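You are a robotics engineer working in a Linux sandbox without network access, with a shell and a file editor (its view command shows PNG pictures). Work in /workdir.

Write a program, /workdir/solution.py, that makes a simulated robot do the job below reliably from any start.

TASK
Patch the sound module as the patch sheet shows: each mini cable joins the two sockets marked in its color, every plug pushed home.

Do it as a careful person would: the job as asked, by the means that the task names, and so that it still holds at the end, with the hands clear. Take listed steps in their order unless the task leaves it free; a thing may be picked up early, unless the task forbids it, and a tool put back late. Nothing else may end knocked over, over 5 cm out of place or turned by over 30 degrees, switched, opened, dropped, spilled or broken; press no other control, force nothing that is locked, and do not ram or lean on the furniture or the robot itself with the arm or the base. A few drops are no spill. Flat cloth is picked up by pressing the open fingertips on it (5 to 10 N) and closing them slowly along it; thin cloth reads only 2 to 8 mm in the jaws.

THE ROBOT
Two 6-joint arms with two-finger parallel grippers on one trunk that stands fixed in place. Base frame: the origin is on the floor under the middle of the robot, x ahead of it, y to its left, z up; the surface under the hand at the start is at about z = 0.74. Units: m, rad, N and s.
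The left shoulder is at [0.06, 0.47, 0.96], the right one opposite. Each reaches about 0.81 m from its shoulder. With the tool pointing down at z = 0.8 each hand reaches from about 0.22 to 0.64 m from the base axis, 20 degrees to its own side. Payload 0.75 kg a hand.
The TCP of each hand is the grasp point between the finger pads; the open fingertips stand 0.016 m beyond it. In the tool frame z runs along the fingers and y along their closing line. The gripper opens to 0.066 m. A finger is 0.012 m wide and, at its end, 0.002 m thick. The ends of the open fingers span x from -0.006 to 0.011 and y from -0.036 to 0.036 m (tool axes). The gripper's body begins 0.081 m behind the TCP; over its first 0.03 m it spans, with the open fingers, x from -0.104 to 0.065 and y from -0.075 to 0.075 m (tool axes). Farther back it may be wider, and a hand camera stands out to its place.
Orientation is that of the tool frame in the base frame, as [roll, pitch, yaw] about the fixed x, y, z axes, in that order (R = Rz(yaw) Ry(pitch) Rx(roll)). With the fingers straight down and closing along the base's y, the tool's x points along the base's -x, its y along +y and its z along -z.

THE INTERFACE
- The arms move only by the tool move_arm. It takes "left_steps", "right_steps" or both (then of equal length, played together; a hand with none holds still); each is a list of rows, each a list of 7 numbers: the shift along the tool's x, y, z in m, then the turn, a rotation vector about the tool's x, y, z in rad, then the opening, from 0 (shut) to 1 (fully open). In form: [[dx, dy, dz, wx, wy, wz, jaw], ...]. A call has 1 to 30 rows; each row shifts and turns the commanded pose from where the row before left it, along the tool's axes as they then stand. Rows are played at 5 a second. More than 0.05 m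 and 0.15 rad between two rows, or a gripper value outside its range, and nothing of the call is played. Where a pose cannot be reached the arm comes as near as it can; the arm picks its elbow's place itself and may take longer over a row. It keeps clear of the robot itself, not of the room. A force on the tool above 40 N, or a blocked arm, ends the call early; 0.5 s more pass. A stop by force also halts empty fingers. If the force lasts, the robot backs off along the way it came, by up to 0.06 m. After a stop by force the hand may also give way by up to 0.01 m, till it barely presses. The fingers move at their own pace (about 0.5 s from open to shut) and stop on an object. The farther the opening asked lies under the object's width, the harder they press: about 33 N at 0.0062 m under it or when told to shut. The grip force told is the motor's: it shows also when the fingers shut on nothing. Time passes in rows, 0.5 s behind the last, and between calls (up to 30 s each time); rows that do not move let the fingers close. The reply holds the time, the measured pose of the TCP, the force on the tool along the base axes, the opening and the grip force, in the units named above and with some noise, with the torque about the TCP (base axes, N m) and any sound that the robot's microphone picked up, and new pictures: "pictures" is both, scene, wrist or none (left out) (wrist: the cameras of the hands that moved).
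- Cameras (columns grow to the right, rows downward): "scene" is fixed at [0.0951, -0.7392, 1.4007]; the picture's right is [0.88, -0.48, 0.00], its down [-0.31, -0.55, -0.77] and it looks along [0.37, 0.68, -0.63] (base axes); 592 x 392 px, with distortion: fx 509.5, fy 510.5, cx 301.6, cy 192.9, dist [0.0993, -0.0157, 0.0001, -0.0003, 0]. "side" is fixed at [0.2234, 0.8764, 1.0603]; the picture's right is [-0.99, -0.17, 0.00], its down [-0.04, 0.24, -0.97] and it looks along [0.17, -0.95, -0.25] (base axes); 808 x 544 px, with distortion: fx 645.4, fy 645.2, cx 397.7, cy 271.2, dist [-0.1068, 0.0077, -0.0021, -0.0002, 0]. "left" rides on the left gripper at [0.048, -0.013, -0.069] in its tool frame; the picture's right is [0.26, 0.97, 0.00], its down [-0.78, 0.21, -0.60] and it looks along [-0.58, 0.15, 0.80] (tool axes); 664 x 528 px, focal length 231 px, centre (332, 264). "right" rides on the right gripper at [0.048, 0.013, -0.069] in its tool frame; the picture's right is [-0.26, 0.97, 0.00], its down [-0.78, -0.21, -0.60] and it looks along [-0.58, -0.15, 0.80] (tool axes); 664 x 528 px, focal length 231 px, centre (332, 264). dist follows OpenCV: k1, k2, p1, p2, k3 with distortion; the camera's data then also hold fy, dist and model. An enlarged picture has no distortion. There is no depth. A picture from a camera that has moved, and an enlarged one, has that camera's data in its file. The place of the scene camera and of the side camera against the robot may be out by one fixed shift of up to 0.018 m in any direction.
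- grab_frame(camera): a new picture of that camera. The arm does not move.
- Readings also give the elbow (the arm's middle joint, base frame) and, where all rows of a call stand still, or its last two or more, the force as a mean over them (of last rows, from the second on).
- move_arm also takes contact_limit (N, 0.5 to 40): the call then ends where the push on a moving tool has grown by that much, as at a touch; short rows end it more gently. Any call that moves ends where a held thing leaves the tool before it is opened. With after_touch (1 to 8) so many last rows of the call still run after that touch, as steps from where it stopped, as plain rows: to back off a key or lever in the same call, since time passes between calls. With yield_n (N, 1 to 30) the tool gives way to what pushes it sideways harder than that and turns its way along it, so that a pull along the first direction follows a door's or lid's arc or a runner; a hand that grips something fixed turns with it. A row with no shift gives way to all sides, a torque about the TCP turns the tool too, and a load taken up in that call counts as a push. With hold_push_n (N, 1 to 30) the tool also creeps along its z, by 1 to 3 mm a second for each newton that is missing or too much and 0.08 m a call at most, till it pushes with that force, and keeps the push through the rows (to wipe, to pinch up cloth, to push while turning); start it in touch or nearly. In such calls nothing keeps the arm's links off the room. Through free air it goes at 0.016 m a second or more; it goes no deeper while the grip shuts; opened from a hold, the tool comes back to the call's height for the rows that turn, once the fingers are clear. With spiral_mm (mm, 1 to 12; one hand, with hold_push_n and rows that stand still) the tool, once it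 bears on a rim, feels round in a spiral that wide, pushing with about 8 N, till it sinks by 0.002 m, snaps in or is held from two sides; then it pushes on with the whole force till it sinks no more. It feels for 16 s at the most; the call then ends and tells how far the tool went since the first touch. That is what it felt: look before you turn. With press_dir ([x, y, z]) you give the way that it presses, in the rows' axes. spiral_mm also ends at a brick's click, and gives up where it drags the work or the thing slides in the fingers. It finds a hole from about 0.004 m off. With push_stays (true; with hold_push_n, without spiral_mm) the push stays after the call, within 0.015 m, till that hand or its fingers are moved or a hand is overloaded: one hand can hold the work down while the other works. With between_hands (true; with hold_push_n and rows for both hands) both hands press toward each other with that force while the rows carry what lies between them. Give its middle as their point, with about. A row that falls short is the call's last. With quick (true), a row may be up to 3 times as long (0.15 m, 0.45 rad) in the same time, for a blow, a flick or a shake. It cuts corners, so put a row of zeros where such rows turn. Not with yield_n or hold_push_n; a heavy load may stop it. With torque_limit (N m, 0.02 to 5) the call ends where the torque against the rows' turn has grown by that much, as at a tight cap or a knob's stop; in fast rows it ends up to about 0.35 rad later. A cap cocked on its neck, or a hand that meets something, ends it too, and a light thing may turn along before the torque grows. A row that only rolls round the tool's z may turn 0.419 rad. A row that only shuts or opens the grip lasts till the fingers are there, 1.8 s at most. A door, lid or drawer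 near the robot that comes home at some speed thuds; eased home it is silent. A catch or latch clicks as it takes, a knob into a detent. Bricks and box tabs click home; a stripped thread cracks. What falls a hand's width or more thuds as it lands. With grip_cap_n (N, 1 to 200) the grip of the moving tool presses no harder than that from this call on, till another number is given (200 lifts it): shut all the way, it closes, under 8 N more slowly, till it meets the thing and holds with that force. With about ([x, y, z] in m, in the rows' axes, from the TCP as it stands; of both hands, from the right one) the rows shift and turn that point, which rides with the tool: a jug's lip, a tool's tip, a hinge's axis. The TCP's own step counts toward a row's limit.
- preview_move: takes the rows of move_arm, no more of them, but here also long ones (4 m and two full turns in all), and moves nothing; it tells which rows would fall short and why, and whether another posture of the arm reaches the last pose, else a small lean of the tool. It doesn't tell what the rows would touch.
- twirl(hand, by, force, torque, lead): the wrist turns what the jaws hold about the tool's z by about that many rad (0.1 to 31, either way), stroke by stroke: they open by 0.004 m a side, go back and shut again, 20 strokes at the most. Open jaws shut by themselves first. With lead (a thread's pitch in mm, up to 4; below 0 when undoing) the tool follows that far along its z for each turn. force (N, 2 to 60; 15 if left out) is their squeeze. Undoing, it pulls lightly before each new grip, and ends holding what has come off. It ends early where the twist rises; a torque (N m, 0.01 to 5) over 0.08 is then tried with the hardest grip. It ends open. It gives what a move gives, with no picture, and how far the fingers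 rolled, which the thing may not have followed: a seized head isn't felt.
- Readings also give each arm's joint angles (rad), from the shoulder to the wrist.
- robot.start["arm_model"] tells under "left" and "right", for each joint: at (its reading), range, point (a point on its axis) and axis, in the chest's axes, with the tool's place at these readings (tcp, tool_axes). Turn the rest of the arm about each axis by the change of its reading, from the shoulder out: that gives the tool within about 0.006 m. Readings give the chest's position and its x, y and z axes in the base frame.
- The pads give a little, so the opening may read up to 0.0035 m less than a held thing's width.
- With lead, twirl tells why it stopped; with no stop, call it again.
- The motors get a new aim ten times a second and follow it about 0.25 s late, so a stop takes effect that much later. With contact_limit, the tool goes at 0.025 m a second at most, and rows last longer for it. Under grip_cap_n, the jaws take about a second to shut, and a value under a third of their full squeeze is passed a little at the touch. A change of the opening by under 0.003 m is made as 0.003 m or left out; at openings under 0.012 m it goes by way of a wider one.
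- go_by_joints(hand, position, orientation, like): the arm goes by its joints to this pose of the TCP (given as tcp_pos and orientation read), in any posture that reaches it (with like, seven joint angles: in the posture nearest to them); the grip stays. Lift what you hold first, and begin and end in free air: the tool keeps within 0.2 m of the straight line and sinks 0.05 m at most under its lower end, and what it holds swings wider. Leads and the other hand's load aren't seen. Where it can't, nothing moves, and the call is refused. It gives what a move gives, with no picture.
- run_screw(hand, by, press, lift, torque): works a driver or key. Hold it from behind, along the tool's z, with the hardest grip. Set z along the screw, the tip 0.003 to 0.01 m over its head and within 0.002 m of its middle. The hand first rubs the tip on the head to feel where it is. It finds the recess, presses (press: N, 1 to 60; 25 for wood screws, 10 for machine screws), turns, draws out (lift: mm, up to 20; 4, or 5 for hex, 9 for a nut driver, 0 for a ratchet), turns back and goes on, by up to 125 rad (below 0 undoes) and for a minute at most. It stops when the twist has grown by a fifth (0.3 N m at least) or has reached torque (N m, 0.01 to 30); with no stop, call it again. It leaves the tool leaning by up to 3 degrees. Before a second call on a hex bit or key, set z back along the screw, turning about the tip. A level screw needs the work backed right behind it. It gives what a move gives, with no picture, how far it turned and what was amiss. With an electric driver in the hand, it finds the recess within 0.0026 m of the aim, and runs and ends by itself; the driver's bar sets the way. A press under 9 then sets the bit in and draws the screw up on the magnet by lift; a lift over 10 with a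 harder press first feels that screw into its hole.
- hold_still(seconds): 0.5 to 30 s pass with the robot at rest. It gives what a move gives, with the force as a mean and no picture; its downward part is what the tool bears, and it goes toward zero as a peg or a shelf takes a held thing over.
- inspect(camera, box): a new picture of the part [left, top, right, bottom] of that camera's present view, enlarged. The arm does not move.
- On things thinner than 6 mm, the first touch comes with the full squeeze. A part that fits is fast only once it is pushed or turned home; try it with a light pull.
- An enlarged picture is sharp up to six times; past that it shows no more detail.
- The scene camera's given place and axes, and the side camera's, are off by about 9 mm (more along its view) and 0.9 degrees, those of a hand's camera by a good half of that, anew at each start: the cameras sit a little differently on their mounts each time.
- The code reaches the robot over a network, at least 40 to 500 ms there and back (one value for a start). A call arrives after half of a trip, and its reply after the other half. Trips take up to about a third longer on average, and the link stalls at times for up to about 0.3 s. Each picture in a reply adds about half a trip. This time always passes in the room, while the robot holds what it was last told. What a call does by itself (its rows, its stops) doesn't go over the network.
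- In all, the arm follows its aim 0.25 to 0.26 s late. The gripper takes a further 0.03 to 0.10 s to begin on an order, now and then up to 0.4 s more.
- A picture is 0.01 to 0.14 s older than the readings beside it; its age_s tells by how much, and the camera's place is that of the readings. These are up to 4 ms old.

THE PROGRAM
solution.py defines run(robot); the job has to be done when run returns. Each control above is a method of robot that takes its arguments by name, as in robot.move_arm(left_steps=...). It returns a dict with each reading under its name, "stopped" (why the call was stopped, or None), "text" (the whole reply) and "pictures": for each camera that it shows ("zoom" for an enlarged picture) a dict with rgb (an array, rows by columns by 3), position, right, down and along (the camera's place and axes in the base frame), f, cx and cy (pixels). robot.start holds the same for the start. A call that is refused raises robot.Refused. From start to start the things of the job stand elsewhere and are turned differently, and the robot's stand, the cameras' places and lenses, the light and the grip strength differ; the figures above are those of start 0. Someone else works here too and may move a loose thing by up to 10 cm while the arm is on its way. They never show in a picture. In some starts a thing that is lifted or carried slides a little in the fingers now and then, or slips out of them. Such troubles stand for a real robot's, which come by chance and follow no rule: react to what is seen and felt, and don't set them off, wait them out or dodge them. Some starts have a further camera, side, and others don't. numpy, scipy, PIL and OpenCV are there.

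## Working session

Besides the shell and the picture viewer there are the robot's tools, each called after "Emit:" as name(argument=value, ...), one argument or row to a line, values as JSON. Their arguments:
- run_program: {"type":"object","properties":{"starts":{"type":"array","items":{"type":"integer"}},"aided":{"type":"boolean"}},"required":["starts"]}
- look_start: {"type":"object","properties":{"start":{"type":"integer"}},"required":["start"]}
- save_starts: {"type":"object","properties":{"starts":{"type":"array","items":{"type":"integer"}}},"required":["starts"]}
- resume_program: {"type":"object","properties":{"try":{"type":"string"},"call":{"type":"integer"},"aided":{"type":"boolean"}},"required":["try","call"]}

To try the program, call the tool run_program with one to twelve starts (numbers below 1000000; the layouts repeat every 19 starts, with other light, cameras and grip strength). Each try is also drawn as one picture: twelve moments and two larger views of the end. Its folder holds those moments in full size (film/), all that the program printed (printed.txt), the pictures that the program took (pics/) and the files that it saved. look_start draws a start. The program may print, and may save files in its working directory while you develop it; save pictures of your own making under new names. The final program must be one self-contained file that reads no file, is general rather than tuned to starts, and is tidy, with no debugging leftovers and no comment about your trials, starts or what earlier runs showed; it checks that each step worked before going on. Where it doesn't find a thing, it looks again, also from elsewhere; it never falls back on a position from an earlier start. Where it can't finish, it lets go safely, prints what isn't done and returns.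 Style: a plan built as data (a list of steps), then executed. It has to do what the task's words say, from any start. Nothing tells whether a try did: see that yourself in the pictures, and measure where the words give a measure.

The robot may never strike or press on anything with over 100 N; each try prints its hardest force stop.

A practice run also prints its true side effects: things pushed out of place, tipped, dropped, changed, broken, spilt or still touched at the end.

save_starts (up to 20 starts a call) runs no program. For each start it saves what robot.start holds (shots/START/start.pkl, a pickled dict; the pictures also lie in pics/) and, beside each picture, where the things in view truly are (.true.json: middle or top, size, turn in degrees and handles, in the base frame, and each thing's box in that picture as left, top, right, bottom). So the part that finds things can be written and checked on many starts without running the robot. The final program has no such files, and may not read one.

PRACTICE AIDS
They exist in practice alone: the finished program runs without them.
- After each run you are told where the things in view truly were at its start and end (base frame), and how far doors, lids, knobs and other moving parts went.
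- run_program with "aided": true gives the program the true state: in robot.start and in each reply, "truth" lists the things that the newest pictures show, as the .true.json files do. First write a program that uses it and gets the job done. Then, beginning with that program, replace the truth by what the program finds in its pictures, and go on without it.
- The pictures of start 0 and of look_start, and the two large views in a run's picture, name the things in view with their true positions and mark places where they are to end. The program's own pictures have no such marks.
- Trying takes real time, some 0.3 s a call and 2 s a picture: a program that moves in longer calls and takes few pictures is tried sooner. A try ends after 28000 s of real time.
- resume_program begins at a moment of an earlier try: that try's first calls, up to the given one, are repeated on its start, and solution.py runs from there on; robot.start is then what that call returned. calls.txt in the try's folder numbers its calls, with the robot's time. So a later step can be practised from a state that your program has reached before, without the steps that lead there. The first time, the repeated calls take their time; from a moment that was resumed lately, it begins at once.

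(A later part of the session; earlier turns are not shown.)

```bash
cd /workdir && cat src/g_rig.py src/h_survey.py
```

```text
# ------------------------------------------------------------ moving, looking

ROW_SHIFT, ROW_TURN, CALL_ROWS = 0.047, 0.142, 30
CABLE_REACH = 0.225
DETOURS = sorted(itertools.product((0, 0.03, 0.07, 0.12, -0.04), (0, 0.04, 0.08, 0.13)), key=length)


class Rig:
    """Both arms: straight moves, routes around obstacles, pushes, grips and pictures."""

    def __init__(self, robot, world):
        self.robot, self.world = robot, world
        self.arms = [Arm(name, robot.start) for name in HANDS]
        self.dropped = {}
        self.chance, self.whim = np.random.default_rng(0), 0.0  # after trouble, choices vary a little

    def other(self, arm):
        return self.arms[arm is self.arms[0]]

    def read(self, reply):
        for arm in self.arms:
            arm.read(reply)
        return reply

    def check_grips(self):
        lost = [arm for arm in self.arms if arm.grip and arm.opening < 0.004]
        for arm in lost:
            colour, arm.grip = arm.grip.colour, None
            self.dropped[colour] = arm.pose[:3, 3]
        if lost:
            raise Trouble(f"the {colour} cable slipped out of the {lost[0].name} hand")

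    def command(self, aims, free=False, **options):
        """One call of move_arm through joint commands for some arms; returns its reply. Free moves touch nothing."""
        before = {arm: arm.joints for arm in aims}
        rows = {arm.name + "_steps": [[*row, arm.jaw] for row in arm.steps(aim).tolist()] for arm, aim in aims.items()}
        reply = self.read(self.robot.move_arm(**rows, **options))
        for arm, aim in aims.items():
            arm.lead = np.zeros(6) if reply["stopped"] else aim[-1] - arm.joints
            if free and not reply["stopped"]:
                arm.follow(before[arm], aim)
        return reply

    def play(self, tracks, pace=0.85, eased=False, **options):
        """Play joint tracks of equal length, one for each moving arm.

        pace is the share of full speed. An eased move starts and ends softly, so that cables swing little.
        With a contact limit, tells whether a touch ended the move.
        """
        aims = {arm: arm.aims(track) for arm, track in tracks.items()}
        steps = np.array([arm.steps(aim) for arm, aim in aims.items()])
        sizes = np.maximum(length(steps[..., :3]) / ROW_SHIFT, length(steps[..., 3:]) / ROW_TURN).max(0)
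        way = np.r_[0, np.cumsum(sizes + 1e-9)]
        rows = way[-1] / pace * (np.pi / 2 if eased else 1)
        calls = int(rows / CALL_ROWS) + 1
        shares = np.linspace(0, 1, int(rows / calls) + 2)
        for done in range(calls):
            marks = way[-1] * (done + (np.sin(shares * np.pi / 2) ** 2 if eased else shares)) / calls
            reply = self.command({arm: np.transpose([np.interp(marks, way, joint) for joint in aim.T])
                                  for arm, aim in aims.items()}, free=True, **options)
            astray = max(abs(arm.lead).max() for arm in aims)
            for arm in aims:
                arm.lead = arm.lead.clip(-arm.play(arm.joints), arm.play(arm.joints))
            self.check_grips()
            if reply["stopped"] and "contact_limit" in options:
                return True
            if reply["stopped"] or astray > 0.1:
                raise Trouble(f"a move ended early ({reply['stopped'] or 'it fell short'})")
        return False

    def track(self, arm, poses):
        """Joints through poses that begin near the present one."""
        joints, margin = arm.solve(poses)
        if margin.min() < -0.12 or abs(np.diff([arm.joints, *joints], axis=0)).max() > 0.6:
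            raise Trouble(f"the {arm.name} hand cannot go straight there")
        return joints

    def straight(self, arm, pose, pace=0.6, **options):
        """Move the tool along a straight line."""
        return self.play({arm: self.track(arm, blend(arm.pose, pose, np.linspace(0, 1, 13)[1:]))}, pace, **options)

    def nudge(self, arm, turns, free=True):
        """Turn the shoulder or the wrist a little, slowing down toward the end; the other joints relax."""
        shares = (0.3, 0.6, 0.82, 0.94, 1) if turns[1] else (0.6, 1)
        start, goal = arm.aims([arm.joints + turns])
        goal = np.where(SHOULDER + WRIST, goal, arm.joints)
        if self.command({arm: start + np.outer((0, *shares), goal - start)}, free)["stopped"]:
            raise Trouble(f"the {arm.name} hand has met something")
        self.check_grips()

    def press(self, arm, poses, forces):
        """Go through poses, one a row, with the joints wound up to push straight down with these forces."""
        aims = arm.aims(self.track(arm, poses)) + np.outer([0, *forces], arm.give(-Z))
        reply = self.command({arm: aims})
        self.check_grips()
        return reply

    def tether(self, places):
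        """The length spanned by a cable that is held at both ends, for the hands at these places."""
        ends = [place for arm, place in zip(self.arms, places) if arm.grip]
        held = [arm.grip.colour for arm in self.arms if arm.grip]
        ends += [self.world.socket(socket) + 0.02 * Z for socket, colour in self.world.entered.items() if [colour] == held]
        return length(ends[0] - ends[1]) if len(ends) == 2 else np.zeros(len(places[0]))

    def way(self, arm, goal, detour, floor):
        """The way to joint angles, bowed up and inward by a detour: joints, places, and its lack of room."""
        parts = np.linspace(0, 1, 25)
        joints = arm.joints + np.outer(parts, goal - arm.joints)
        poses = arm.links(joints)[0]
        if any(detour):
            bow = np.sin(np.pi * parts)[:, None] ** 0.7
            poses = shift(bow * (detour[0] * Z + detour[1] * level(arm.shoulder - poses[:, :3, 3]))) @ poses
            joints, margin = arm.solve(poses)
            if margin.min() < min(0, margin[0]) - 0.02 or abs(np.diff(joints, axis=0)).max() > 0.45:
                return joints, poses[:, :3, 3], np.inf
        lack = shortfall(self.world.gaps(arm, joints), 0.035) + shortfall(poses[:, 2, 3] - floor, 0)
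        return joints, poses[:, :3, 3], lack

    def ways(self, goals, floor):
        """The joint tracks to goals with the least detours that leave room, and their lack of room."""
        way = functools.cache(lambda arm, detour: self.way(arm, goals.get(arm, arm.joints), detour, floor))
        choices = itertools.product(*(DETOURS if arm in goals else DETOURS[:1] for arm in self.arms))
        least, best = np.inf, None
        for detours in sorted(choices, key=lambda detours: length(detours).sum()):
            tracks, places, lacks = zip(*map(way, self.arms, detours))
            lack = sum(lacks) + shortfall(CABLE_REACH - self.tether(places), 0)
            if lack < least:
                lack += shortfall(gap_between(self.arms, tracks), 0.04)
            if lack < least:
                least, best = lack, tracks
            if least < 0.003:
                break
        return {arm: track[1:] for arm, track in zip(self.arms, best) if arm in goals}, least

    def route(self, goals, floor=0.0):
        """Move arms to joint goals, clear of things and above a floor; together, or else one after the other."""
        tracks, lack = self.ways(goals, floor)
        if lack > 0.015 and len(goals) == 2:
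            for first in self.arms:
                postures = [goals[arm] if arm is first else arm.joints for arm in self.arms]
                places = [arm.links(joints)[0][None, :3, 3] for arm, joints in zip(self.arms, postures)]
                early, early_lack = self.ways({first: goals[first]}, floor)
                if early_lack < 0.01 and gap_between(self.arms, postures) > 0.04 and self.tether(places) < CABLE_REACH + 0.02:
                    self.play(early, eased=bool(first.grip))
                    tracks, lack = self.ways(goals, floor)
                    break
        if lack > 0.035:
            raise Trouble("there is no clear way for the hands")
        self.play(tracks, eased=any(arm.grip for arm in goals))

    def cheapest(self, arm, poses, costs, what, room=0.03, further=lambda joints: 0):
        """The joints of the reachable pose that costs least, obstacles and further costs included."""
        joints, margin = arm.solve(poses)
        costs = costs + cramp(margin) + self.whim * self.chance.normal(size=len(margin))
        best = np.argsort(costs)[:150]
        costs = costs[best] + 2 * crowding(self.world.gaps(arm, joints[best]), room).sum(-1) + further(joints[best])
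        if costs.min() == np.inf:
            raise Trouble(f"the {arm.name} hand cannot reach {what}")
        return joints[best[costs.argmin()]]

    def wait(self, seconds):
        self.read(self.robot.hold_still(seconds=seconds))
        self.check_grips()

    def set_jaw(self, arm, opening, **options):
        """Open or shut the fingers where the hand stands."""
        arm.jaw = opening / FULL_OPENING
        self.command({arm: np.array([arm.joints + arm.lead] * 2)}, **options)

    def look(self, arm, target=None, size=0.0):
        """A picture from the hand, enlarged to about size metres around a target; fingers marked as hidden."""
        if target is None:
            picture = Picture(self.robot.grab_frame(camera=arm.name)["pictures"][arm.name])
        else:
            point, lens = carry(inverse(arm.pose @ arm.mount), target), arm.lens
            half = lens.size / 2 * min(1, size * lens.focus / max(point[2], 0.05) / lens.size[1])
            middle = np.clip(lens.pixel(point), half, lens.size - half)
            box = np.r_[middle - half, middle + half].round().astype(int).tolist()
            picture = Picture(self.robot.inspect(camera=arm.name, box=box)["pictures"]["zoom"])
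            for sign in [-arm.side] if arm.grip else [-1, 1]:
                picture.hide(carry(inverse(arm.mount), finger_corners(arm.opening, sign)))
        picture.pose = arm.pose @ arm.mount
        return picture


def cramp(margin):
    """A cost for postures near the joints' limits; infinite beyond them."""
    return np.where(margin > 0, (1 - margin / 0.25).clip(0) ** 2, np.inf)


# ------------------------------------------------------------- finding things

def levelled(camera, board, slope=0.0):
    """A board's pose in the base frame, with the tilt error of the camera's pose taken out."""
    seen = camera @ board
    up = seen[:3, :3] @ (np.sin(slope), 0, np.cos(slope))
    return shift(camera[:3, 3]) @ frame(aligning(up, Z)) @ shift(-camera[:3, 3]) @ seen


def plugs_in(picture, colour, plane, spread, swing, scales, slack):
    """Plugs of a colour in a picture, as frames in the base frame; plane is where to expect them."""
    likeness, plane = picture.likeness(colour), inverse(picture.pose) @ plane
    fits = [fit_plug(picture, likeness, plug, plane, slack)
            for plug in spot_plugs(picture, likeness, plane, spread, swing, scales)]
    return [picture.pose @ plug for plug, share in sorted(fits, key=lambda fit: -fit[1])
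            if share > 0.58 and abs(carry(inverse(plane), on_axis(plug, PLUG_MIDDLE))[2]) < 0.06 + slack[0] / 3]


class Survey:
    """Finds the module, the sheet and the loose cables with the hands' cameras."""

    def __init__(self, rig):
        self.rig, self.world, self.arms = rig, rig.world, rig.arms
        self.lying = {}

    def view(self, arm, target, distance, pitch=0.0):
        """Joints that point the hand at a target from a distance, near the wished pitch."""
        turns, tilts, rolls, ways = combinations(np.arange(-90, 91, 15) * DEG, np.arange(-15, 46, 7.5) * DEG,
                                                 np.arange(-90, 91, 30) * DEG, distance * np.array([1, 1.2, 1.45]))
        poses = frame(attitude(turns, pitch + tilts, rolls), target) @ shift(np.outer(-ways, Z) - 0.02 * X)
        wished = attitude(0, pitch)
        costs = 3 * length(poses[:, :3, 2] - wished[:, 2]) + length(poses[:, :3, 0] - wished[:, 0]) + 2 * ways / distance
        return self.rig.cheapest(arm, poses, costs, "a view", room=0.06)

    def find_module(self):
        """Find the panel from above, and see where each camera sits on its hand."""
        guess, panels, unseen = shift((0.43, 0, PANEL_Z)), [], list(self.arms)
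        for pitch, x in ((8, 0.32), (-5, 0.3), (25, 0.34), (15, 0.26)):
            self.rig.route({arm: arm.solve(frame(attitude(0, pitch * DEG), (x, 0.13 * arm.side, 1.1)))[0]
                            for arm in self.arms})
            for arm in self.arms:
                picture = self.rig.look(arm)
                mount = find_mount(picture, arm.mount, arm.opening) if arm in unseen else None
                if mount is not None:
                    arm.mount = mount
                    unseen.remove(arm)
                camera = arm.pose @ arm.mount
                panel = PANEL.find(picture, inverse(camera) @ guess, 0.17)
                if panel is not None:
                    panels.append(levelled(camera, panel))
            if len(panels) >= 2 and not unseen:
                break
        if unseen or not panels or np.ptp(panels, axis=0)[:3, 3].max() > 0.06:
            raise Trouble("the module was not seen clearly")
        self.world.place_panel(panels)

    def read_sheet(self):
        """Find the sheet behind the module and read which sockets each colour joins."""
        guess = frame(about(Y, -SHEET_SLOPE), self.world.panel[:3, 3] + (0.22, 0, 0.135))
        self.world.sheet = guess @ shift(0.04 * Z)
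        for arm in sorted(self.arms, key=lambda arm: -arm.side * guess[1, 3]) * 2:
            other = self.rig.other(arm)
            self.rig.route({arm: self.view(arm, guess[:3, 3], 0.36, 60 * DEG), other: other.home})
            picture = self.rig.look(arm, guess[:3, 3] - 0.02 * Z, 0.46)
            sheet = SHEET.find(picture, inverse(picture.pose) @ guess, 0.13)
            if sheet is None:
                continue
            guess = levelled(picture.pose, sheet, SHEET_SLOPE)
            guess[2, 3] = TABLE_Z - SHEET_FOOT * np.sin(SHEET_SLOPE)
            self.world.sheet = guess
            discs = picture.pixel(carry(sheet, SHEET.dots[:, None] + 0.004 * about(Z, np.arange(6))[..., 0]))
            if not (picture.shows(discs) & picture.clear(discs)).all():
                continue
            shares = {colour: sample(picture.likeness(colour), discs).mean(1) for colour in COLOURS}
            wiring = {colour: [socket for socket, part in zip(SOCKETS, share) if part > 0.6]
                      for colour, share in shares.items() if share.max() > 0.6}
            if wiring and all(len(sockets) == 2 for sockets in wiring.values()):
                self.world.wiring = wiring
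                return
        raise Trouble("the patch sheet could not be read")

    def places(self):
        """Places to search: beside the module first, then all around it and on it."""
        return [carry(self.world.panel, (x, y, TABLE_Z - PANEL_Z))
                for x, y in ((-0.05, 0.3), (-0.05, -0.3), (-0.15, 0.2), (-0.15, -0.2), (-0.15, 0), (0.08, 0.27),
                             (0.08, -0.27), (-0.14, 0.42), (-0.14, -0.42), (0.03, 0.45), (0.03, -0.45), (0, 0.08), (0, -0.08))]

    def note_plugs(self, picture, colour, place, spread, scales):
        """The plugs of a colour that lie around a place; remembers where they are."""
        plane = shift([*place[:2], TABLE_Z + 0.008])
        plugs = plugs_in(picture, colour, plane, spread, np.pi, scales, (0.015, 0.15))[:2]
        if plugs:
            self.lying[colour] = np.mean([on_axis(plug, PLUG_MIDDLE) for plug in plugs], 0)
        return plugs

    def find_cables(self):
        """Look at the table on both sides of the module and note where the plugs lie."""
        places = dict(zip(self.arms, self.places()))
        self.rig.route({arm: self.view(arm, place, 0.3, 5 * DEG) for arm, place in places.items()})
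        for arm, place in places.items():
            picture = self.rig.look(arm, place, 0.46)
            for colour in self.world.wiring:
                self.note_plugs(picture, colour, place, 0.24, (1,))

    def search(self, colour):
        """Look for a cable where it fell or last lay, then all around; yields pictures and the plugs in them."""
        known = [self.rig.dropped.pop(colour, None), self.lying.get(colour)]
        for place in [place for place in known if place is not None] + self.places():
            place = np.array([*place[:2], TABLE_Z])
            arm = min(self.arms, key=lambda arm: length(place - arm.shoulder))
            other = self.rig.other(arm)
            over_module = (abs(carry(inverse(self.world.panel), place)[:2]) < (0.13, 0.19)).all()
            arm.jaw, other.jaw, arm.grip, other.grip = 1.0, 1.0, None, None
            self.rig.route({arm: self.view(arm, place, 0.22 if over_module else 0.15), other: other.home})
            picture = self.rig.look(arm, place, 0.26)
            plugs = self.note_plugs(picture, colour, place, 0.16, (1, 1.2))
            if plugs:
                yield picture, plugs
```

```bash
cd /workdir && cat src/i_hold.py
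```

```text
# ------------------------------------------------------------- holding plugs

class Hold:
    """A way to hold a plug.

    angle is that between the fingers and the pin, which leans toward the camera; the fingers
    meet the axis so far back from the pin's tip, and so deep along their own length.
    """

    def __init__(self, angle, back, depth):
        self.angle, self.back = np.asarray(angle), back
        self.point = np.array([FINGER_MIDDLE, 0, FINGER_END - depth])

    def tool(self, plug, closing):
        """Tool poses that hold the plug so, once fingers that close along the given directions have squared it."""
        axis, angle = unit(plug[:3, 2] - (closing @ plug[:3, 2])[..., None] * closing), self.angle[..., None]
        z = axis * np.cos(angle) + np.cross(axis, closing) * np.sin(angle)
        axes = np.stack(np.broadcast_arrays(np.cross(closing, z), closing, z), -1)
        return frame(axes, on_axis(plug, self.back) - axes @ self.point)

    def plug(self):
        """The plug's frame in the tool frame."""
        return plug_frame(self.point, about(Y, self.angle)[:, 2], self.back)


# Holds for plugging in; the flatter ones reach farther.
INSERTS = [Hold(angle * DEG, 0.033, 0.011) for angle in (48, 52, 56)]
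# A hold that keeps the fingers clear of a cable that curls behind its plug.
BY_THE_FRONT = Hold(75 * DEG, 0.021, 0.008)
PICK_DEPTH, NARROW, ONE_PLUG = 0.0038, 0.024, (0.006, 0.0115)
CABLE, HANGING_Z = 0.3, 1.0


class Grip:
    """What a hand holds: a cable's colour and the plug's frame in the tool frame."""

    def __init__(self, colour, plug):
        self.colour, self.plug, self.sightings = colour, plug, []
        self.socket = None  # the socket that the pin is in
        self.curled = False  # whether the cable's other plug has evaded a hand

    def note(self, plug):
        """Take in one more sighting of the plug: the median of the last few counts."""
        self.sightings.append(on_axis(plug, np.array([0, BARREL_END])))
        tip, rear = np.median(self.sightings[-5:], 0)
        self.plug = plug_frame(tip, unit(tip - rear))

    def fit_to_insert(self):
        """Whether the plug sits deep in the fingers, by the rear of its barrel, at a usable angle."""
        place, axis = carry(inverse(self.plug), INSERTS[0].point), self.plug[:3, 2]
        return (length(place[:2]) < 0.008 and 0.025 < -place[2] < 0.043
                and 35 * DEG < np.arctan2(axis[0], axis[2]) < 64 * DEG and abs(axis[1]) < 0.35)


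def upright(held, point, back, headings):
    """Tool poses, toward the headings, that have a held plug pin down through point, so far back from its tip."""
    axes = aligning(held[:3, 2], -Z)
    axes = about(Z, headings - np.arctan2(axes[1, 2], axes[0, 2])) @ axes
    return frame(axes, point - axes @ on_axis(held, back))


def facing(plug):
    """A frame at the plug's middle with x along its pin and z toward the origin, as far as that goes."""
    middle, x = on_axis(plug, PLUG_MIDDLE), plug[:3, 2]
    y = unit(np.cross(x, middle))
    return frame(np.transpose([x, y, np.cross(x, y)]), middle)


def fit_grip(arm, picture):
    """Measure in a picture how the plug sits in the fingers; tells whether it was seen."""
    grip, tool, fits = arm.grip, inverse(arm.mount), []
    likeness, between = picture.likeness(grip.colour), tool @ frame(about(X, np.pi / 2))
    for slide in (0, -0.006, 0.006):
        fits.append(fit_plug(picture, likeness, tool @ grip.plug @ shift(slide * Z), between, (0.002, 0.2)))
        if fits[-1][1] > 0.72:
            break
    plug, share = max(fits, key=lambda fit: fit[1])
    g = arm.mount @ plug; print('   grip', round(share, 2), (carry(inverse(g), INSERTS[0].point) * 1e3).round(1), np.degrees(np.arctan2(g[:2, 2], g[2, 2])).round(1))  # DEV
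    if share > 0.5:
        grip.note(arm.mount @ plug)
    return share > 0.5


class Handling:
    """Picks a cable up and passes its ends between the hands till both hold them fit to plug in."""

    def __init__(self, rig, survey):
        self.rig, self.survey, self.world, self.arms = rig, survey, rig.world, rig.arms

    def sight(self, arm, colour, plug, spread=0.025):
        """The plug that is expected about there, as the hand sees it now. Looks again, and wider."""
        for spread in (spread, 0.06, 0.11):
            picture = self.rig.look(arm, on_axis(plug, PLUG_MIDDLE), 2 * spread + 0.06)
            plane = picture.pose @ facing(inverse(picture.pose) @ plug)
            swing, scales = (72 * DEG, (0.64, 0.8, 1, 1.25, 1.55)) if spread > 0.04 else (36 * DEG, (0.88, 1, 1.14))
            seen = plugs_in(picture, colour, plane, spread, swing, scales, (spread, 0.2))
            gaps = [length(on_axis(near, PLUG_MIDDLE) - plane[:3, 3]) for near in seen]
            if seen and min(gaps) < 1.3 * spread:
                return seen[np.argmin(gaps)]
            print('   not seen', spread)  # DEV
            self.rig.wait(1)
        raise Trouble(f"the {colour} plug is not where it was expected")

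    def home_in(self, arm, colour, plug, hold, tolerance, free=False, above=0.0):
        """Bring the open fingers round a plug by sight, or so far above it.

        The tolerance is across the pin, between the fingers and along the pin; it widens as tries go by.
        The hand keeps its attitude, unless the plug hangs free.
        """
        for tries in range(8):
            plug = self.sight(arm, colour, plug, 0.045 if free and not tries else 0.025)
            offset = carry(inverse(arm.pose), on_axis(plug, hold.back) + above * Z) - hold.point
            pose = hold.tool(plug, arm.pose[:3, 1])
            turn = length(rotation_vector(inverse(arm.pose) @ pose)) if free else 0
            print('   home', (offset @ about(Y, hold.angle) * 1e3).round(1), round(turn / DEG, 1), plug[:3, 2].round(2), arm.force)  # DEV
            if max(length(offset @ about(Y, hold.angle) / tolerance), turn / (7 * DEG)) < max(1, 0.3 * tries + 0.1):
                return
            if turn < 5 * DEG:
                pose = arm.pose @ shift(offset)
            aside = length(arm.pose[:2, :3] @ offset) - 0.003 if above else abs(offset[1])
            if length(offset) > 0.04 or aside > arm.opening / 2 - 0.005:
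                pose = shift(0.018 * Z) @ pose if above else retracted(pose, 0.022)
            self.rig.straight(arm, pose, pace=0.45)
        raise Trouble(f"the {arm.name} hand does not get round the {colour} plug")

    def shut(self, arm, colour, hold, **options):
        self.rig.set_jaw(arm, 0, **options)
        print('   shut', round(arm.opening, 4), arm.force)  # DEV
        if not ONE_PLUG[0] < arm.opening < ONE_PLUG[1]:
            raise Trouble(f"the {arm.name} hand did not get the {colour} plug alone")
        arm.grip = Grip(colour, hold.plug())

    def see_grip(self, arm):
        picture = self.rig.look(arm, carry(arm.pose, on_axis(arm.grip.plug, 0.022)), 0.06)
        return fit_grip(arm, picture)

    # ---- picking a cable off the table

    def pick_options(self, picture, plug, holds):
        """For each hand its best way to pick a lying plug, as (cost, arm, plug, hold, pose).

        Slanted fingers hold the plug ready to plug in; upright ones need less room.
        """
        rolls, angles, backs = combinations(np.arange(-30, 31, 10) * DEG, np.r_[48, 52, 56, 70:121:10] * DEG, (0.024, 0.028, 0.033))
        flat = plug_frame(on_axis(plug, PLUG_MIDDLE), level(plug[:3, 2]), PLUG_MIDDLE)
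        across = np.cross(Z, flat[:3, 2])
        poses = Hold(angles, backs, PICK_DEPTH).tool(flat, about(flat[:3, 2], rolls) @ -across)
        along, aside = combinations(np.linspace(-0.008, 0.008, 13), np.r_[-0.016:-0.007:0.001, 0.0075:0.017:0.001])
        under_fingers = on_axis(plug, backs[:, None] + along) + np.outer(aside, across) - 0.003 * Z
        cables = np.max([picture.likeness(colour) for colour in COLOURS], 0)
        clutter = (sample(cables, picture.pixel(carry(inverse(picture.pose), under_fingers))) > 0.6).mean(1)
        for arm in self.arms:
            joints, margin = arm.solve(poses)
            ready = (angles > holds[arm].angle - DEG) & (angles < INSERTS[-1].angle + DEG)
            costs = (np.where(ready, 3 * (angles - INSERTS[0].angle), 3.5 + 3 * (angles - np.pi / 2) ** 2)
                     + 8 * rolls ** 2 + 40 * abs(backs - 0.028) + 5 * np.tanh(8 * clutter) + length(plug[:3, 3] - arm.shoulder)
                     + crowding(self.world.gaps(arm, joints, NARROW)[:, 1:] - 0.003, 0.025).sum(1)
                     + cramp(np.minimum(margin, arm.solve(shift(0.06 * Z) @ poses)[1]))
                     + self.rig.whim * self.rig.chance.normal(size=2)[ready.astype(int)])
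            best = costs.argmin()
            yield costs[best], arm, plug, Hold(angles[best], backs[best], PICK_DEPTH), poses[best]

    def pick(self, colour, holds):
        """Find the cable, pick it up by one of its plugs and lift it till the other one hangs free."""
        for picture, plugs in self.survey.search(colour):
            options = [option for plug in plugs for option in self.pick_options(picture, plug, holds)]
            cost, arm, plug, hold, pose = min(options, key=lambda option: option[0])
            print('   pick', [round(float(o[0]), 2) for o in options], arm.name, plug[:3, 3].round(3), np.degrees(hold.angle).round(), hold.back)  # DEV
            if cost < 17:
                break
        else:
            raise Trouble(f"no {colour} plug was found within reach")
        other = self.rig.other(arm)
        arm.jaw = NARROW / FULL_OPENING
        self.rig.route({arm: arm.solve(shift(0.05 * Z) @ pose)[0], other: other.home})
        self.home_in(arm, colour, plug, hold, (0.003, 0.005, 0.004), above=0.006)
        self.touch_down(arm, 0.009)
        self.rig.set_jaw(arm, 0, grip_cap_n=14)
        if arm.opening > ONE_PLUG[1]:
            self.pass_over_neighbour(arm)
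        self.rig.straight(arm, shift(0.01 * Z) @ arm.pose, pace=0.35)
        self.shut(arm, colour, hold, grip_cap_n=200)
        self.rig.straight(arm, shift(0.05 * Z) @ arm.pose, pace=0.35)
        self.lift(arm)
        self.see_grip(arm)

    def touch_down(self, arm, distance):
        """Lower the fingertips till they rest lightly on the table."""
        z = arm.pose[2, 3]  # DEV
        self.rig.press(arm, shift(np.outer((0.4, 0.8, 1, 1), -distance * Z)) @ arm.pose, (0, 1, 2, -2))
        print('   touch', round((z - arm.pose[2, 3]) * 1e3, 1), arm.pose[2, 3].round(4), arm.force)  # DEV

    def pass_over_neighbour(self, arm):
        """Another cable is caught beside the plug: narrow the fingers above it, so that they come down inside it."""
        low = arm.pose
        print('   neighbour', round(arm.opening, 4))  # DEV
        self.rig.set_jaw(arm, 0.018)
        for _ in range(4):
            if arm.pose[2, 3] < low[2, 3] + 0.0035:
                self.rig.straight(arm, shift(0.0055 * Z) @ low)
        self.rig.set_jaw(arm, 0.0115)
        self.touch_down(arm, arm.pose[2, 3] - low[2, 3] + 0.002)
        self.rig.set_jaw(arm, 0)

    def lift(self, arm):
        """Raise the held end, as nearly straight up as the arm can, till the cable hangs clear."""
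        outward = level(arm.pose[:3, 3] - arm.shoulder)
        pitches, reaches = combinations(np.arange(0, 131, 10) * DEG, np.arange(-0.15, 0.151, 0.03))
        poses = frame(about(np.cross(outward, Z), pitches) @ arm.pose[:3, :3],
                      (*arm.pose[:2, 3], HANGING_Z + 0.27) + np.outer(reaches, outward))
        self.rig.route({arm: self.rig.cheapest(arm, poses, pitches + 15 * abs(reaches), "up")})

    # ---- taking the hanging end

    def presenting(self, arm, hanging):
        """Joints that hold the cable's end so that its other plug hangs at a place.

        One finger is above the other, so a pull cannot swivel the plug, and the cable leaves on the robot's side.
        """
        turns, pitches, rolls = combinations(np.arange(20, 101, 10) * DEG, np.arange(50, 101, 10) * DEG, np.arange(60, 106, 15) * DEG)
        axes = attitude(-arm.side * turns, pitches, arm.side * rolls)
        cable_end = hanging + (CABLE + 0.01) * Z + 0.02 * axes @ arm.grip.plug[:3, 2]
        poses = frame(axes, cable_end - axes @ on_axis(arm.grip.plug, PLUG_END))
        costs = 0.5 * abs(turns - 60 * DEG) + abs(pitches - 80 * DEG) + abs(rolls - 90 * DEG)
        return self.rig.cheapest(arm, poses, costs, "the middle", further=lambda joints: 0.5 * abs(joints - arm.joints).max(1))

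    def letting_hang(self, arm, hanging):
        """Joints that hold the plug pin down at a place."""
        outward, turns = level(hanging - arm.shoulder), np.arange(-70, 71, 10) * DEG
        poses = upright(arm.grip.plug, hanging, PLUG_MIDDLE, np.arctan2(outward[1], outward[0]) + turns)
        costs = abs(turns) + 3 * cramp(arm.solve(shift(-0.06 * Z) @ np.array([poses, retracted(poses, 0.07)]))[1].min(0))
        return self.rig.cheapest(arm, poses, costs, "the middle", further=lambda joints: 0.3 * abs(joints - arm.joints).max(1))

    def approach(self, arm, plug, hold, above, distance, inertia):
        """Joints that stand a distance short of holding a plug that hangs from above, with the hand clear of its cable."""
        turns, leans = combinations(np.arange(-70, 71, 10) * DEG, np.arange(-30, 31, 10) * DEG)
        sideways = unit(np.cross(-plug[:3, 2], about(Z, turns) @ level(plug[:3, 3] - arm.shoulder)))
        poses = hold.tool(plug, np.cos(leans)[:, None] * sideways + np.outer(np.sin(leans), plug[:3, 2]))
        body = hand_spheres(arm.side, FULL_OPENING)[:BODY_SPHERES]
        centres = body[:, :3] @ np.swapaxes(poses[:, :3, :3], 1, 2) + poses[:, None, :3, 3]
        gaps = (length(centres[:, :, None] - np.linspace(on_axis(plug, 0.065), above, 20)) - body[:, 3:]).min((1, 2))
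        costs = (6 * (1 - gaps / 0.045).clip(0) ** 2 + 4 * leans ** 2 + 0.5 * turns ** 2
                 + 2 * cramp(arm.solve(poses)[1] / 1.3))
        j = self.rig.cheapest(arm, retracted(poses, distance), costs, "the hanging plug", further=lambda joints: inertia * abs(joints - arm.joints).max(1)); k = abs(arm.solve(retracted(poses, distance))[0] - j).sum(1).argmin(); print('   approach', round(turns[k] / DEG), round(leans[k] / DEG), round(gaps[k], 3), j.round(2), plug[:3, 3].round(3), plug[:3, 2].round(2)); return j  # DEV
        return self.rig.cheapest(arm, retracted(poses, distance), costs, "the hanging plug",
                                 further=lambda joints: inertia * abs(joints - arm.joints).max(1))

    def let_hang(self, taker, holder, place):
        """Bring the taker's end down and let it hang. A cable keeps its bends, so it is first drawn straight."""
        self.rig.route({holder: self.presenting(holder, place), taker: self.letting_hang(taker, place + 0.05 * Z)})
        top, bottom = carry(holder.pose, on_axis(holder.grip.plug, PLUG_END + 0.01)), carry(taker.pose, on_axis(taker.grip.plug, PLUG_END))
        taker.grip, holder.grip.curled = None, False
        # The light grip lets the plug slide before the cable is strained.
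        self.rig.straight(taker, shift(top - (CABLE - 0.005) * Z - bottom) @ taker.pose, grip_cap_n=1, contact_limit=15)
        print('   stretched', (top - bottom).round(3), round(taker.opening, 4), taker.force, holder.force); self.rig.look(taker)  # DEV
        self.rig.set_jaw(taker, FULL_OPENING, grip_cap_n=200)
        self.rig.straight(taker, retracted(taker.pose, 0.07))
        return plug_frame(top - (CABLE - 0.01) * Z, -Z, PLUG_END)

    def take_hanging(self, taker, hold):
        """Let the cable hang from the other hand, and take its free end."""
        holder = self.rig.other(taker)
        colour, hold = holder.grip.colour, BY_THE_FRONT if holder.grip.curled and not taker.grip else hold
        # Over the module, a cable that slips lands within reach.
        place = np.array([np.clip(self.world.panel[0, 3] - 0.07, 0.31, 0.44), 0.02 * holder.side, HANGING_Z])
        plug, above = plug_frame(place, -Z, PLUG_MIDDLE), place + CABLE * Z
        if taker.grip:
            plug = self.let_hang(taker, holder, place)
        else:
            taker.jaw = 1.0
            self.rig.route({holder: self.presenting(holder, place), taker: self.approach(taker, plug, hold, above, 0.13, 0)},
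                           floor=HANGING_Z + 0.22)
            self.rig.wait(1.5)
            try:
                plug = self.sight(taker, colour, plug, 0.07)
            except Trouble:
                # A curled cable hangs less far down.
                plug = shift(0.1 * Z) @ plug
                self.rig.route({taker: self.approach(taker, plug, hold, above, 0.13, 0.4)})
                plug = self.sight(taker, colour, plug, 0.07)
        holder.grip.curled = not holder.grip.curled
        self.rig.route({taker: self.approach(taker, plug, hold, above, 0.075, 0.4)})
        self.home_in(taker, colour, plug, hold, (0.003, 0.007, 0.0035), free=True)
        self.shut(taker, colour, hold)
        holder.grip.curled = False
        self.rig.straight(taker, shift(0.045 * Z) @ retracted(taker.pose, 0.02))
        self.see_grip(taker)

    def lay_down(self):
        """Let go of a held cable, low over the table beside the module."""
        for arm in sorted(self.arms, key=lambda arm: arm.pose[2, 3]):
            if arm.grip and not self.rig.other(arm).grip and arm.grip.colour not in self.world.entered.values():
                self.lift(arm)
                place = self.survey.places()[arm.side < 0]
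                for distance in (0.3, 0.04):
                    self.rig.route({arm: self.survey.view(arm, place, distance)})
            if arm.grip:
                self.rig.dropped[arm.grip.colour], arm.grip = arm.pose[:3, 3], None
                self.rig.set_jaw(arm, NARROW)
                self.rig.straight(arm, retracted(arm.pose, 0.06))
```

```bash
cd /workdir && cat src/j_socket.py src/k_job.py src/l_run.py dev/hook.py dev/d1.py exp/lg.sh
```

```text
# ---------------------------------------------------------------- plugging in

End = collections.namedtuple("End", "arm socket hold")
HOVER, FREE_DEPTH = 0.009, 0.007
OVERLOOK = shift((-0.055, 0, 0.08))
# A picture tells the pin's distance less well than its direction: places to try along the view.
AIMS = (-0.0005, -0.0005, -0.0018, 0.0008, -0.003, 0.002, -0.0005)


def stations(seats):
    """Where a hand passes that plugs in: at its seat, over it, and on its way back."""
    return np.array([seats, OVERLOOK @ seats, retracted(seats, 0.03), retracted(seats, 0.08)])


class Patching:
    """Puts a cable's two pins into their sockets and pushes them home.

    Neither is pushed home before both are in, so that a cable can always be lifted off and gripped anew.
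    """

    def __init__(self, rig, handling):
        self.rig, self.handling, self.world, self.arms = rig, handling, rig.world, rig.arms
        self.panel_seen = {}  # for each arm, the panel's pose as its camera last saw it

    def seats(self, arm, socket, held):
        """Tool poses that have a held plug home in a socket, and their costs."""
        headings = np.arange(-110, 111, 5) * DEG
        poses = upright(held, self.world.socket(socket), PIN, headings)
        joints, margins = arm.solve(stations(poses))
        margins[1:] += 0.06
        gaps = self.world.gaps(arm, joints, 0.02, self.world.boxes(but=socket)).min(0)
        return poses, (2 * crowding(gaps, 0.025).sum(1) + 3 * cramp(margins.min(0) / 1.6)
                       + 0.5 * (headings - joints[0, :, 0]) ** 2 + 0.3 * headings ** 2)

    def share_out(self, sockets):
        """A cable's ends: the left socket goes to the left hand."""
        return [End(arm, socket, min(INSERTS, key=lambda hold: self.seats(arm, socket, hold.plug())[1].min() + 6 * hold.angle))
                for arm, socket in zip(self.arms, sorted(sockets, key=lambda socket: socket[::-1]))]

    def ready(self, end):
        """Whether a hand holds its plug so that it can put it into its socket."""
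        grip = end.arm.grip
        return bool(grip) and grip.fit_to_insert() and self.seats(end.arm, end.socket, grip.plug)[1].min() < 9

    def take_ends(self, ends):
        """Pass the held cable between the hands till both are ready."""
        for _ in range(4):
            unready = [end for end in ends if not self.ready(end)]
            if not unready:
                return
            end = min(unready, key=lambda end: (bool(end.arm.grip), end.arm.pose[2, 3]))
            self.handling.take_hanging(end.arm, end.hold)
        raise Trouble("the plugs sit badly in the hands")

    def hover(self, ends):
        """Bring the hands over their sockets, so that both have room to go down; a hand whose pin is in stays."""
        options = []
        for arm, socket, hold in ends:
            if arm.grip and arm.grip.socket:
                options.append((arm.pose[None], np.zeros(1)))
                continue
            arm.jaw = 0 if arm.grip else NARROW / FULL_OPENING
            poses, costs = self.seats(arm, socket, arm.grip.plug if self.ready(End(arm, socket, hold)) else hold.plug())
            best = np.argsort(costs + self.rig.whim * self.rig.chance.normal(size=len(costs)))[:14]
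            options.append((poses[best], costs[best]))
        left, right = (arm.solve(stations(poses))[0] for arm, (poses, _) in zip(self.arms, options))
        gaps = gap_between(self.arms, (left[[0, 0, 1, 3], :, None], right[[0, 1, 1, 0], None])).min(0)
        costs = options[0][1][:, None] + options[1][1] + 6 * crowding(gaps, 0.035)
        if costs.min() == np.inf:
            raise Trouble("the hands cannot reach the sockets")
        print('   hover', costs.min().round(2), gaps.flat[costs.argmin()].round(3))  # DEV
        self.rig.route({arm: arm.solve(OVERLOOK @ poses[best])[0]
                        for arm, (poses, _), best in zip(self.arms, options, np.unravel_index(costs.argmin(), costs.shape))
                        if not (arm.grip and arm.grip.socket)})

    def see_panel(self, arm, socket):
        """Find the panel afresh in a wide picture; notices when the module has been moved."""
        for spread in (0.05, 0.15):
            picture = self.rig.look(arm, self.world.socket(socket) + 0.02 * Z, 0.3 + spread)
            seen = PANEL.find(picture, inverse(picture.pose) @ self.world.panel, spread)
            if seen is not None:
                self.panel_seen[arm] = picture.pose @ seen
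                print('   panel', ((self.panel_seen[arm] - self.world.panel)[:3, 3] * 1e3).round(1), PANEL.last[1], round(PANEL.last[2], 2))  # DEV
                if length(carry(self.panel_seen[arm], PANEL.dot(socket)) - self.world.socket(socket)) < 0.04:
                    return
                self.world.place_panel([levelled(picture.pose, seen)])
                raise Trouble("the module has moved")
        raise Trouble("the panel was not seen")

    def pin(self, arm, socket):
        """The held plug's frame relative to its socket, as the panel was last seen."""
        return inverse(self.panel_seen[arm] @ shift(PANEL.dot(socket))) @ arm.pose @ arm.grip.plug

    def see_pin(self, arm, socket):
        """The same from a new picture of the plug and the panel."""
        target = (carry(self.panel_seen[arm], PANEL.dot(socket)) + carry(arm.pose, arm.grip.plug[:3, 3])) / 2
        for size, spread in ((0.14, 0.015), (0.3, 0.02)):
            picture = self.rig.look(arm, target, size)
            seen = PANEL.find(picture, inverse(picture.pose) @ self.panel_seen[arm], spread)
            if seen is not None:
                self.panel_seen[arm] = picture.pose @ seen
                fit_grip(arm, picture)
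                p = self.pin(arm, socket); print('   pin', (p[:3, 3] * 1e3).round(1), np.degrees(p[:2, 2]).round(1), PANEL.last[1], round(PANEL.last[2], 2), arm.force)  # DEV
                return self.pin(arm, socket)
        raise Trouble("the panel was lost from sight")

    def shifted(self, arm, ways):
        """The tool's pose, shifted along the panel's axes."""
        return shift(np.asarray(ways) @ self.world.panel[:3, :3].T) @ arm.pose

    def line_up(self, arm, socket):
        """By sight, bring the pin's tip a little over the socket with the plug square to the panel."""
        pin = self.pin(arm, socket)
        for height in (0.03, HOVER, HOVER, HOVER):
            tip = carry(arm.pose, arm.grip.plug[:3, 3])
            turn = aligning(arm.pose[:3, :3] @ arm.grip.plug[:3, 2], -self.panel_seen[arm][:3, 2])
            pose = shift(tip) @ frame(turn) @ shift(-tip) @ arm.pose
            way = height * Z - pin[:3, 3]
            self.rig.straight(arm, shift(self.world.panel[:3, :3] @ way) @ pose, pace=0.4)
            self.panel_seen[arm] = shift((self.world.panel - self.panel_seen[arm])[:3, :3] @ way) @ self.panel_seen[arm]
            pin = self.see_pin(arm, socket)
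            if not arm.grip.fit_to_insert():
                raise Trouble(f"the {arm.grip.colour} plug has shifted in the {arm.name} hand")
            if length(pin[:3, 3] - HOVER * Z) < 0.005 and length(pin[:2, 2]) < 4 * DEG:
                return

    def peck(self, arm, socket, aim):
        """Aim the tip with the wrist, then lower it with the shoulder alone: joints that rest add no play."""
        for left in range(5, -1, -1):
            way = aim - self.pin(arm, socket)[:3, 3]
            tip, rear = ((arm.slopes(point) @ self.world.panel[:3, :3]).T for point in on_axis(arm.grip.plug, np.array([0, 0.003])))
            turns = np.linalg.lstsq(np.vstack([tip * (SHOULDER + WRIST), (rear - tip) * WRIST]), np.r_[way, 0, 0, 0], rcond=None)[0]
            down = SHOULDER / -tip[2, 1]
            miss, height = way + tip @ down * way[2], min(-way[2], -tip[2, 1] * turns[1])
            print('      aim', (miss[:2] * 1e3).round(1), round(height * 1e3, 1), (turns * 1e3).round(1))  # DEV
            if not left or (height > 0.004 and length(miss) < 0.0008):
                break
            self.rig.nudge(arm, down * (height - HOVER) if height < 0.004 else turns * WRIST)
            self.see_pin(arm, socket)
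        q = arm.joints  # DEV
        self.rig.nudge(arm, down * (FREE_DEPTH - way[2]), free=False)
        print('      peck', ((arm.joints - q) * 1e3).round(1), (arm.lead * 1e3).round(1))  # DEV
        return self.see_pin(arm, socket)

    def enter(self, end):
        """Get the pin into its socket. It is not slid far over the panel, as that would swivel the plug in the fingers."""
        arm, socket = end.arm, end.socket
        self.see_panel(arm, socket)
        self.line_up(arm, socket)
        for ahead in AIMS:
            view = arm.pose[:3, :3] @ (arm.grip.plug - arm.mount)[:3, 3]
            aim = ahead * level(view @ self.world.panel[:3, :3])
            print('    try', (aim * 1e3).round(1))  # DEV
            pin = self.peck(arm, socket, aim)
            if pin[2, 3] > -0.003 and length(pin[:2, 3] - aim[:2]) < 0.003:
                # On the rim or in the mouth: ease it toward the middle and down.
                self.rig.press(arm, self.shifted(arm, aim - pin[:3, 3] - np.outer((0.002, 0.004, 0.006), Z)), (2, 3, 4))
                print('      eased')  # DEV
                pin = self.see_pin(arm, socket)
            if pin[2, 3] < -0.003 and length(pin[:2, 3] - aim[:2]) < 0.004:
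                self.world.entered[socket], arm.grip.socket = arm.grip.colour, socket
                return
            if length(pin[:2, 2]) > 7 * DEG or length(pin[:2, 3]) > 0.009:
                self.line_up(arm, socket)
        raise Trouble(f"the {arm.grip.colour} plug did not find its socket")

    def take_standing(self, end):
        """Grip a plug that stands in its socket, unless the hand holds it already."""
        arm, socket = end.arm, end.socket
        if arm.grip:
            return
        self.see_panel(arm, socket)
        seated, colour = socket in self.world.seated, self.world.entered[socket]
        plug = self.panel_seen[arm] @ plug_frame(PANEL.dot(socket), -Z, PIN if seated else FREE_DEPTH)
        if not seated:
            del self.world.entered[socket]
        self.handling.home_in(arm, colour, plug, end.hold, (0.0022, 0.003, 0.0022))
        self.handling.shut(arm, colour, end.hold)
        self.world.entered[socket], arm.grip.socket = colour, socket

    def push_home(self, end):
        """Push the entered plug till it snaps in, and let go of it; one that jams rights itself then."""
        arm, socket = end.arm, end.socket
        self.take_standing(end)
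        colour = arm.grip.colour
        for force in (30, 37, 0):
            tip = self.see_pin(arm, socket)[:3, 3]
            if tip[2] > -0.002 or length(tip[:2]) > 0.007:
                arm.grip.socket = None
                del self.world.entered[socket]
                raise Trouble(f"the {colour} plug has left its socket")
            home = tip[2] < 0.0007 - PIN
            if force and not home:
                poses = self.shifted(arm, np.outer((0.4, 0.8, 1, 1, 1, 1, 1), -(PIN + tip[2]) * Z))
                home = "snap" in self.rig.press(arm, poses, force * np.array([0.25, 0.6, 1, 1, 1, 0.5, 0]))["text"]
                print('   push', force, home, arm.force)  # DEV
            if home:
                self.world.seated.add(socket)
                break
        arm.grip = None
        self.rig.set_jaw(arm, NARROW)
        self.rig.straight(arm, retracted(arm.pose, 0.08), pace=0.4)
        if not home:
            raise Trouble(f"the {colour} plug did not go home")

    def draw_out(self, end):
        """Take a plug straight out of its socket again; lets go of one that stays."""
        arm, socket = end.arm, end.socket
        self.take_standing(end)
        start = arm.pose[2, 3]
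        for force in (0, 6, 12):
            self.rig.press(arm, shift(np.outer((0.4, 0.8, 1, 1), PIN * Z)) @ arm.pose, -force * np.array([0.3, 0.7, 1, 1]))
            if arm.pose[2, 3] > start + 0.75 * PIN:
                arm.grip.socket = None
                del self.world.entered[socket]
                self.world.seated.discard(socket)
                self.rig.straight(arm, shift(0.04 * Z) @ arm.pose)
                self.handling.see_grip(arm)
                return
        self.rig.press(arm, arm.pose[None], [0])
        arm.grip = None
        raise Trouble(f"the {self.world.entered[socket]} plug does not come out")


# -------------------------------------------------------------------- the job

Step = collections.namedtuple("Step", "subject action arguments", defaults=[()])
PATIENCE = 8


class Job:
    """Builds the plan from the present state of things, and anew after every trouble."""

    def __init__(self, robot):
        self.world = World()
        self.rig = Rig(robot, self.world)
        self.arms = self.rig.arms
        self.survey = Survey(self.rig)
        self.handling = Handling(self.rig, self.survey)
        self.patching = Patching(self.rig, self.handling)
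        self.troubles = collections.Counter()

    def cable_steps(self, colour):
        """The steps that are left for one cable."""
        patching, sockets = self.patching, self.world.wiring[colour]
        if self.world.seated.issuperset(sockets):
            return []
        ends = patching.share_out(sockets)
        held = [end for end in ends if end.arm.grip and end.arm.grip.colour == colour]
        entered = [end for end in ends if end.socket in self.world.entered]
        steps = []
        if not all(end in entered or (end in held and patching.ready(end)) for end in ends):
            if entered:
                steps = [(patching.hover, ends)] * (entered[0] not in held) + [(patching.draw_out, entered.pop())]
            elif not held:
                steps = [(self.handling.pick, colour, {end.arm: end.hold for end in ends})]
            steps.append((patching.take_ends, ends))
        if not all(end in entered and end in held for end in ends):
            steps.append((patching.hover, ends))
        steps += [(patching.enter, end) for end in ends if end not in entered]
        steps += [(patching.push_home, end) for end in ends if end not in entered or end.socket not in self.world.seated]
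        return [Step(colour, action, arguments) for action, *arguments in steps]

    def plan(self):
        """The steps that are left; what has given too much trouble is left out."""
        if not self.world.wiring:
            steps = [Step("survey", action) for action in (self.survey.find_module, self.survey.read_sheet, self.survey.find_cables)]
        else:
            steps = [step for colour in self.world.wiring for step in self.cable_steps(colour)]
        return [step for step in steps if self.troubles[step.subject] < PATIENCE]

    def recover(self, subject):
        """Get the hands clear of whatever went wrong, and see what they still hold."""
        for arm in self.arms:
            low = arm.pose[2, 3] < PANEL_Z + 0.07
            if arm.grip and not arm.grip.socket:
                self.rig.set_jaw(arm, 0, grip_cap_n=200)
                if low:
                    self.rig.straight(arm, shift(0.04 * Z) @ arm.pose, pace=0.35)
                self.handling.see_grip(arm)
            elif not arm.grip and (low or arm.jaw == 0 or self.rig.other(arm).grip):
                self.rig.set_jaw(arm, max(NARROW, arm.opening), grip_cap_n=200)
                self.rig.straight(arm, shift(0.02 * low * Z) @ retracted(arm.pose, 0.05), pace=0.4)
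        if self.troubles[subject] >= PATIENCE:
            self.handling.lay_down()

    def perform(self, steps):
        """Carry steps out till one goes wrong."""
        for step in steps:
            self.rig.whim = 0.3 * min(self.troubles[step.subject], 4)
            try:
                step.action(*step.arguments)
            except (Trouble, self.rig.robot.Refused) as trouble:
                print(f"{step.subject}: {trouble}")
                self.troubles[step.subject] += 1
                for _ in range(3):
                    with contextlib.suppress(Trouble, self.rig.robot.Refused):
                        return self.recover(step.subject)
                return

    def finish(self):
        """Let go of everything, park the hands and tell what is not done."""
        self.perform([Step("parking", self.handling.lay_down)])
        for arm in self.arms:
            arm.grip, arm.jaw = None, 1.0
        self.perform([Step("parking", self.rig.route, ({arm: arm.home for arm in self.arms},))])
        if not self.world.wiring:
            print("Not done: the module and its patch sheet could not be made out.")
        for colour, sockets in self.world.wiring.items():
            if not all(socket in self.world.seated for socket in sockets):
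                print(f"Not done: the {colour} cable is not patched.")


def run(robot):
    job = Job(robot)
    while plan := job.plan():
        job.perform(plan)
    job.finish()
import pickle, traceback, time, sys, os
np.set_printoptions(precision=4, suppress=True, linewidth=190)
import builtins
def print(*a, **k):
    with open('out.txt', 'a') as f: builtins.print(*a, file=f, **k)
def snapshot(job):
    return dict(world=dict(vars(job.world)), lying=dict(job.survey.lying), panel_seen={a.name: v for a, v in job.patching.panel_seen.items()}, dropped=dict(job.rig.dropped),
                arms=[{k: (dict(vars(v)) if k == 'grip' and v else v) for k, v in vars(a).items() if k != 'lens'} for a in job.arms])
class Spy:
    def __init__(s, robot, n=0, start=None):
        s.r, s.n, s.job, s.start, s.Refused, s.t, s.cpu = robot, n, None, start or robot.start, robot.Refused, 0, 0
        pickle.dump(s.start, open('start.pkl', 'wb'))
    def __getattr__(s, name):
        def f(**kw):
            s.n += 1
            r = getattr(s.r, name)(**kw)
            if 'time' in r: s.t = r['time']
            if s.job:
                pickle.dump(dict(n=s.n, t=s.t, name=name, kw=kw, text=r['text'], truth=r.get('truth'), **snapshot(s.job)), open('log.pkl', 'ab'))
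            if 'heard' in r['text']: print('   HEARD', s.n, r['text'][r['text'].index('heard'):][:60].split('\n')[0])
            if r.get('stopped'): print('   STOPPED', s.n, r['stopped'][:200])
            return r
        return f
def traced(obj, spy, names):
    for name in names:
        def wrap(f, name=name):
            def g(*a, **k):
                print(f'[{spy.n} t={spy.t:.0f} cpu={time.process_time():.0f}] {name}', *[(x.arm.name, x.socket, round(float(x.hold.angle) / DEG)) if isinstance(x, End) else getattr(x, 'name', x) for x in a[:1] if isinstance(x, (str, End, Arm))])
                return f(*a, **k)
            return g
        if hasattr(obj, name): setattr(obj, name, wrap(getattr(obj, name)))
STEPS = ['pick', 'take_hanging', 'hover', 'enter', 'push_home', 'draw_out', 'recover', 'finish', 'lay_down', 'check']
def spied(spy):
    job = spy.job = Job(spy)
    for o in (job, job.handling, job.patching): traced(o, spy, STEPS)
    return job
def fresh(robot): return spied(Spy(robot))
def resumed(robot, run, n):
    d = '/workdir/runs/' + run + '/'
    job = spied(Spy(robot, n, pickle.load(open(d + 'start.pkl', 'rb'))))
    f = open(d + 'log.pkl', 'rb'); out = open('log.pkl', 'ab')
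    while True:
        try: e = pickle.load(f)
        except EOFError: break
        if e['n'] > n: break
        pickle.dump(e, out)
    out.close()
    vars(job.world).update(e['world']); job.survey.lying = e['lying']; job.patching.panel_seen = {a: e['panel_seen'][a.name] for a in job.arms if a.name in (e['panel_seen'] or {})}
    for a, v in zip(job.arms, e['arms']):
        vars(a).update(v)
        if a.grip: g = Grip(None, None); vars(g).update(a.grip); a.grip = g
        if 'left_tcp_pos' in robot.start: a.read(robot.start)
    return job
def tb(): print(''.join(traceback.format_exception(sys.exc_info()[1], limit=-4))[-1200:])
def run(robot):
    job = fresh(robot)
    try:
        while (plan := job.plan()) and job.troubles.total() < 4:
            job.perform(plan)
        job.finish()
    except Exception: tb()
#!/bin/bash
cut -c1-${W:-130} /workdir/runs/$1/out.txt | grep -v -E "^   grip|aim \[|home \[|STOPPED" | awk '/peck/{getline n; print "PECK ->" n; next} /^   pin/{next} {print}'
```

```bash
cd /workdir && for i in 0 1 2 3 4 5 6 7 8 9; do ls -l --time-style=full-iso runs/011_start$i/pics | awk 'NR==2{a=$7} {b=$7} END{print a, b}'; done; nproc; free -g; ls runs | tr '\n' ' '
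```

```text
00:00:00.000000000 00:00:00.000000000
00:00:00.000000000 00:00:00.000000000
00:00:00.000000000 00:00:00.000000000
00:00:00.000000000 00:00:00.000000000
00:00:00.000000000 00:00:00.000000000
00:00:00.000000000 00:00:00.000000000
00:00:00.000000000 00:00:00.000000000
00:00:00.000000000 00:00:00.000000000
00:00:00.000000000 00:00:00.000000000
00:00:00.000000000 00:00:00.000000000
2
               total        used        free      shared  buff/cache   available
Mem:               3           0           3           0           0           3
Swap:              0           0           0
002_start10 003_start0 004_start0 005_start0 006_start0 007_start0 008_start1 008_start2 009_start0 010_start0 011_start0 011_start1 011_start2 011_start3 011_start4 011_start5 011_start6 011_start7 011_start8 011_start9 012_start0 013_start0 014_start0 015_start0 016_start0 017_start0 018_start0 019_start0 020_start0 020_start1 020_start2 021_start0 021_start1 021_start2 022_start0 022_start1 022_start9 023_start0 023_start1 023_start2 023_start3 024_start0 024_start1 024_start2 024_start3 025_start0 025_start1 025_start2 025_start3 026_start0 026_start1 026_start2 026_start3 027_start3 
```

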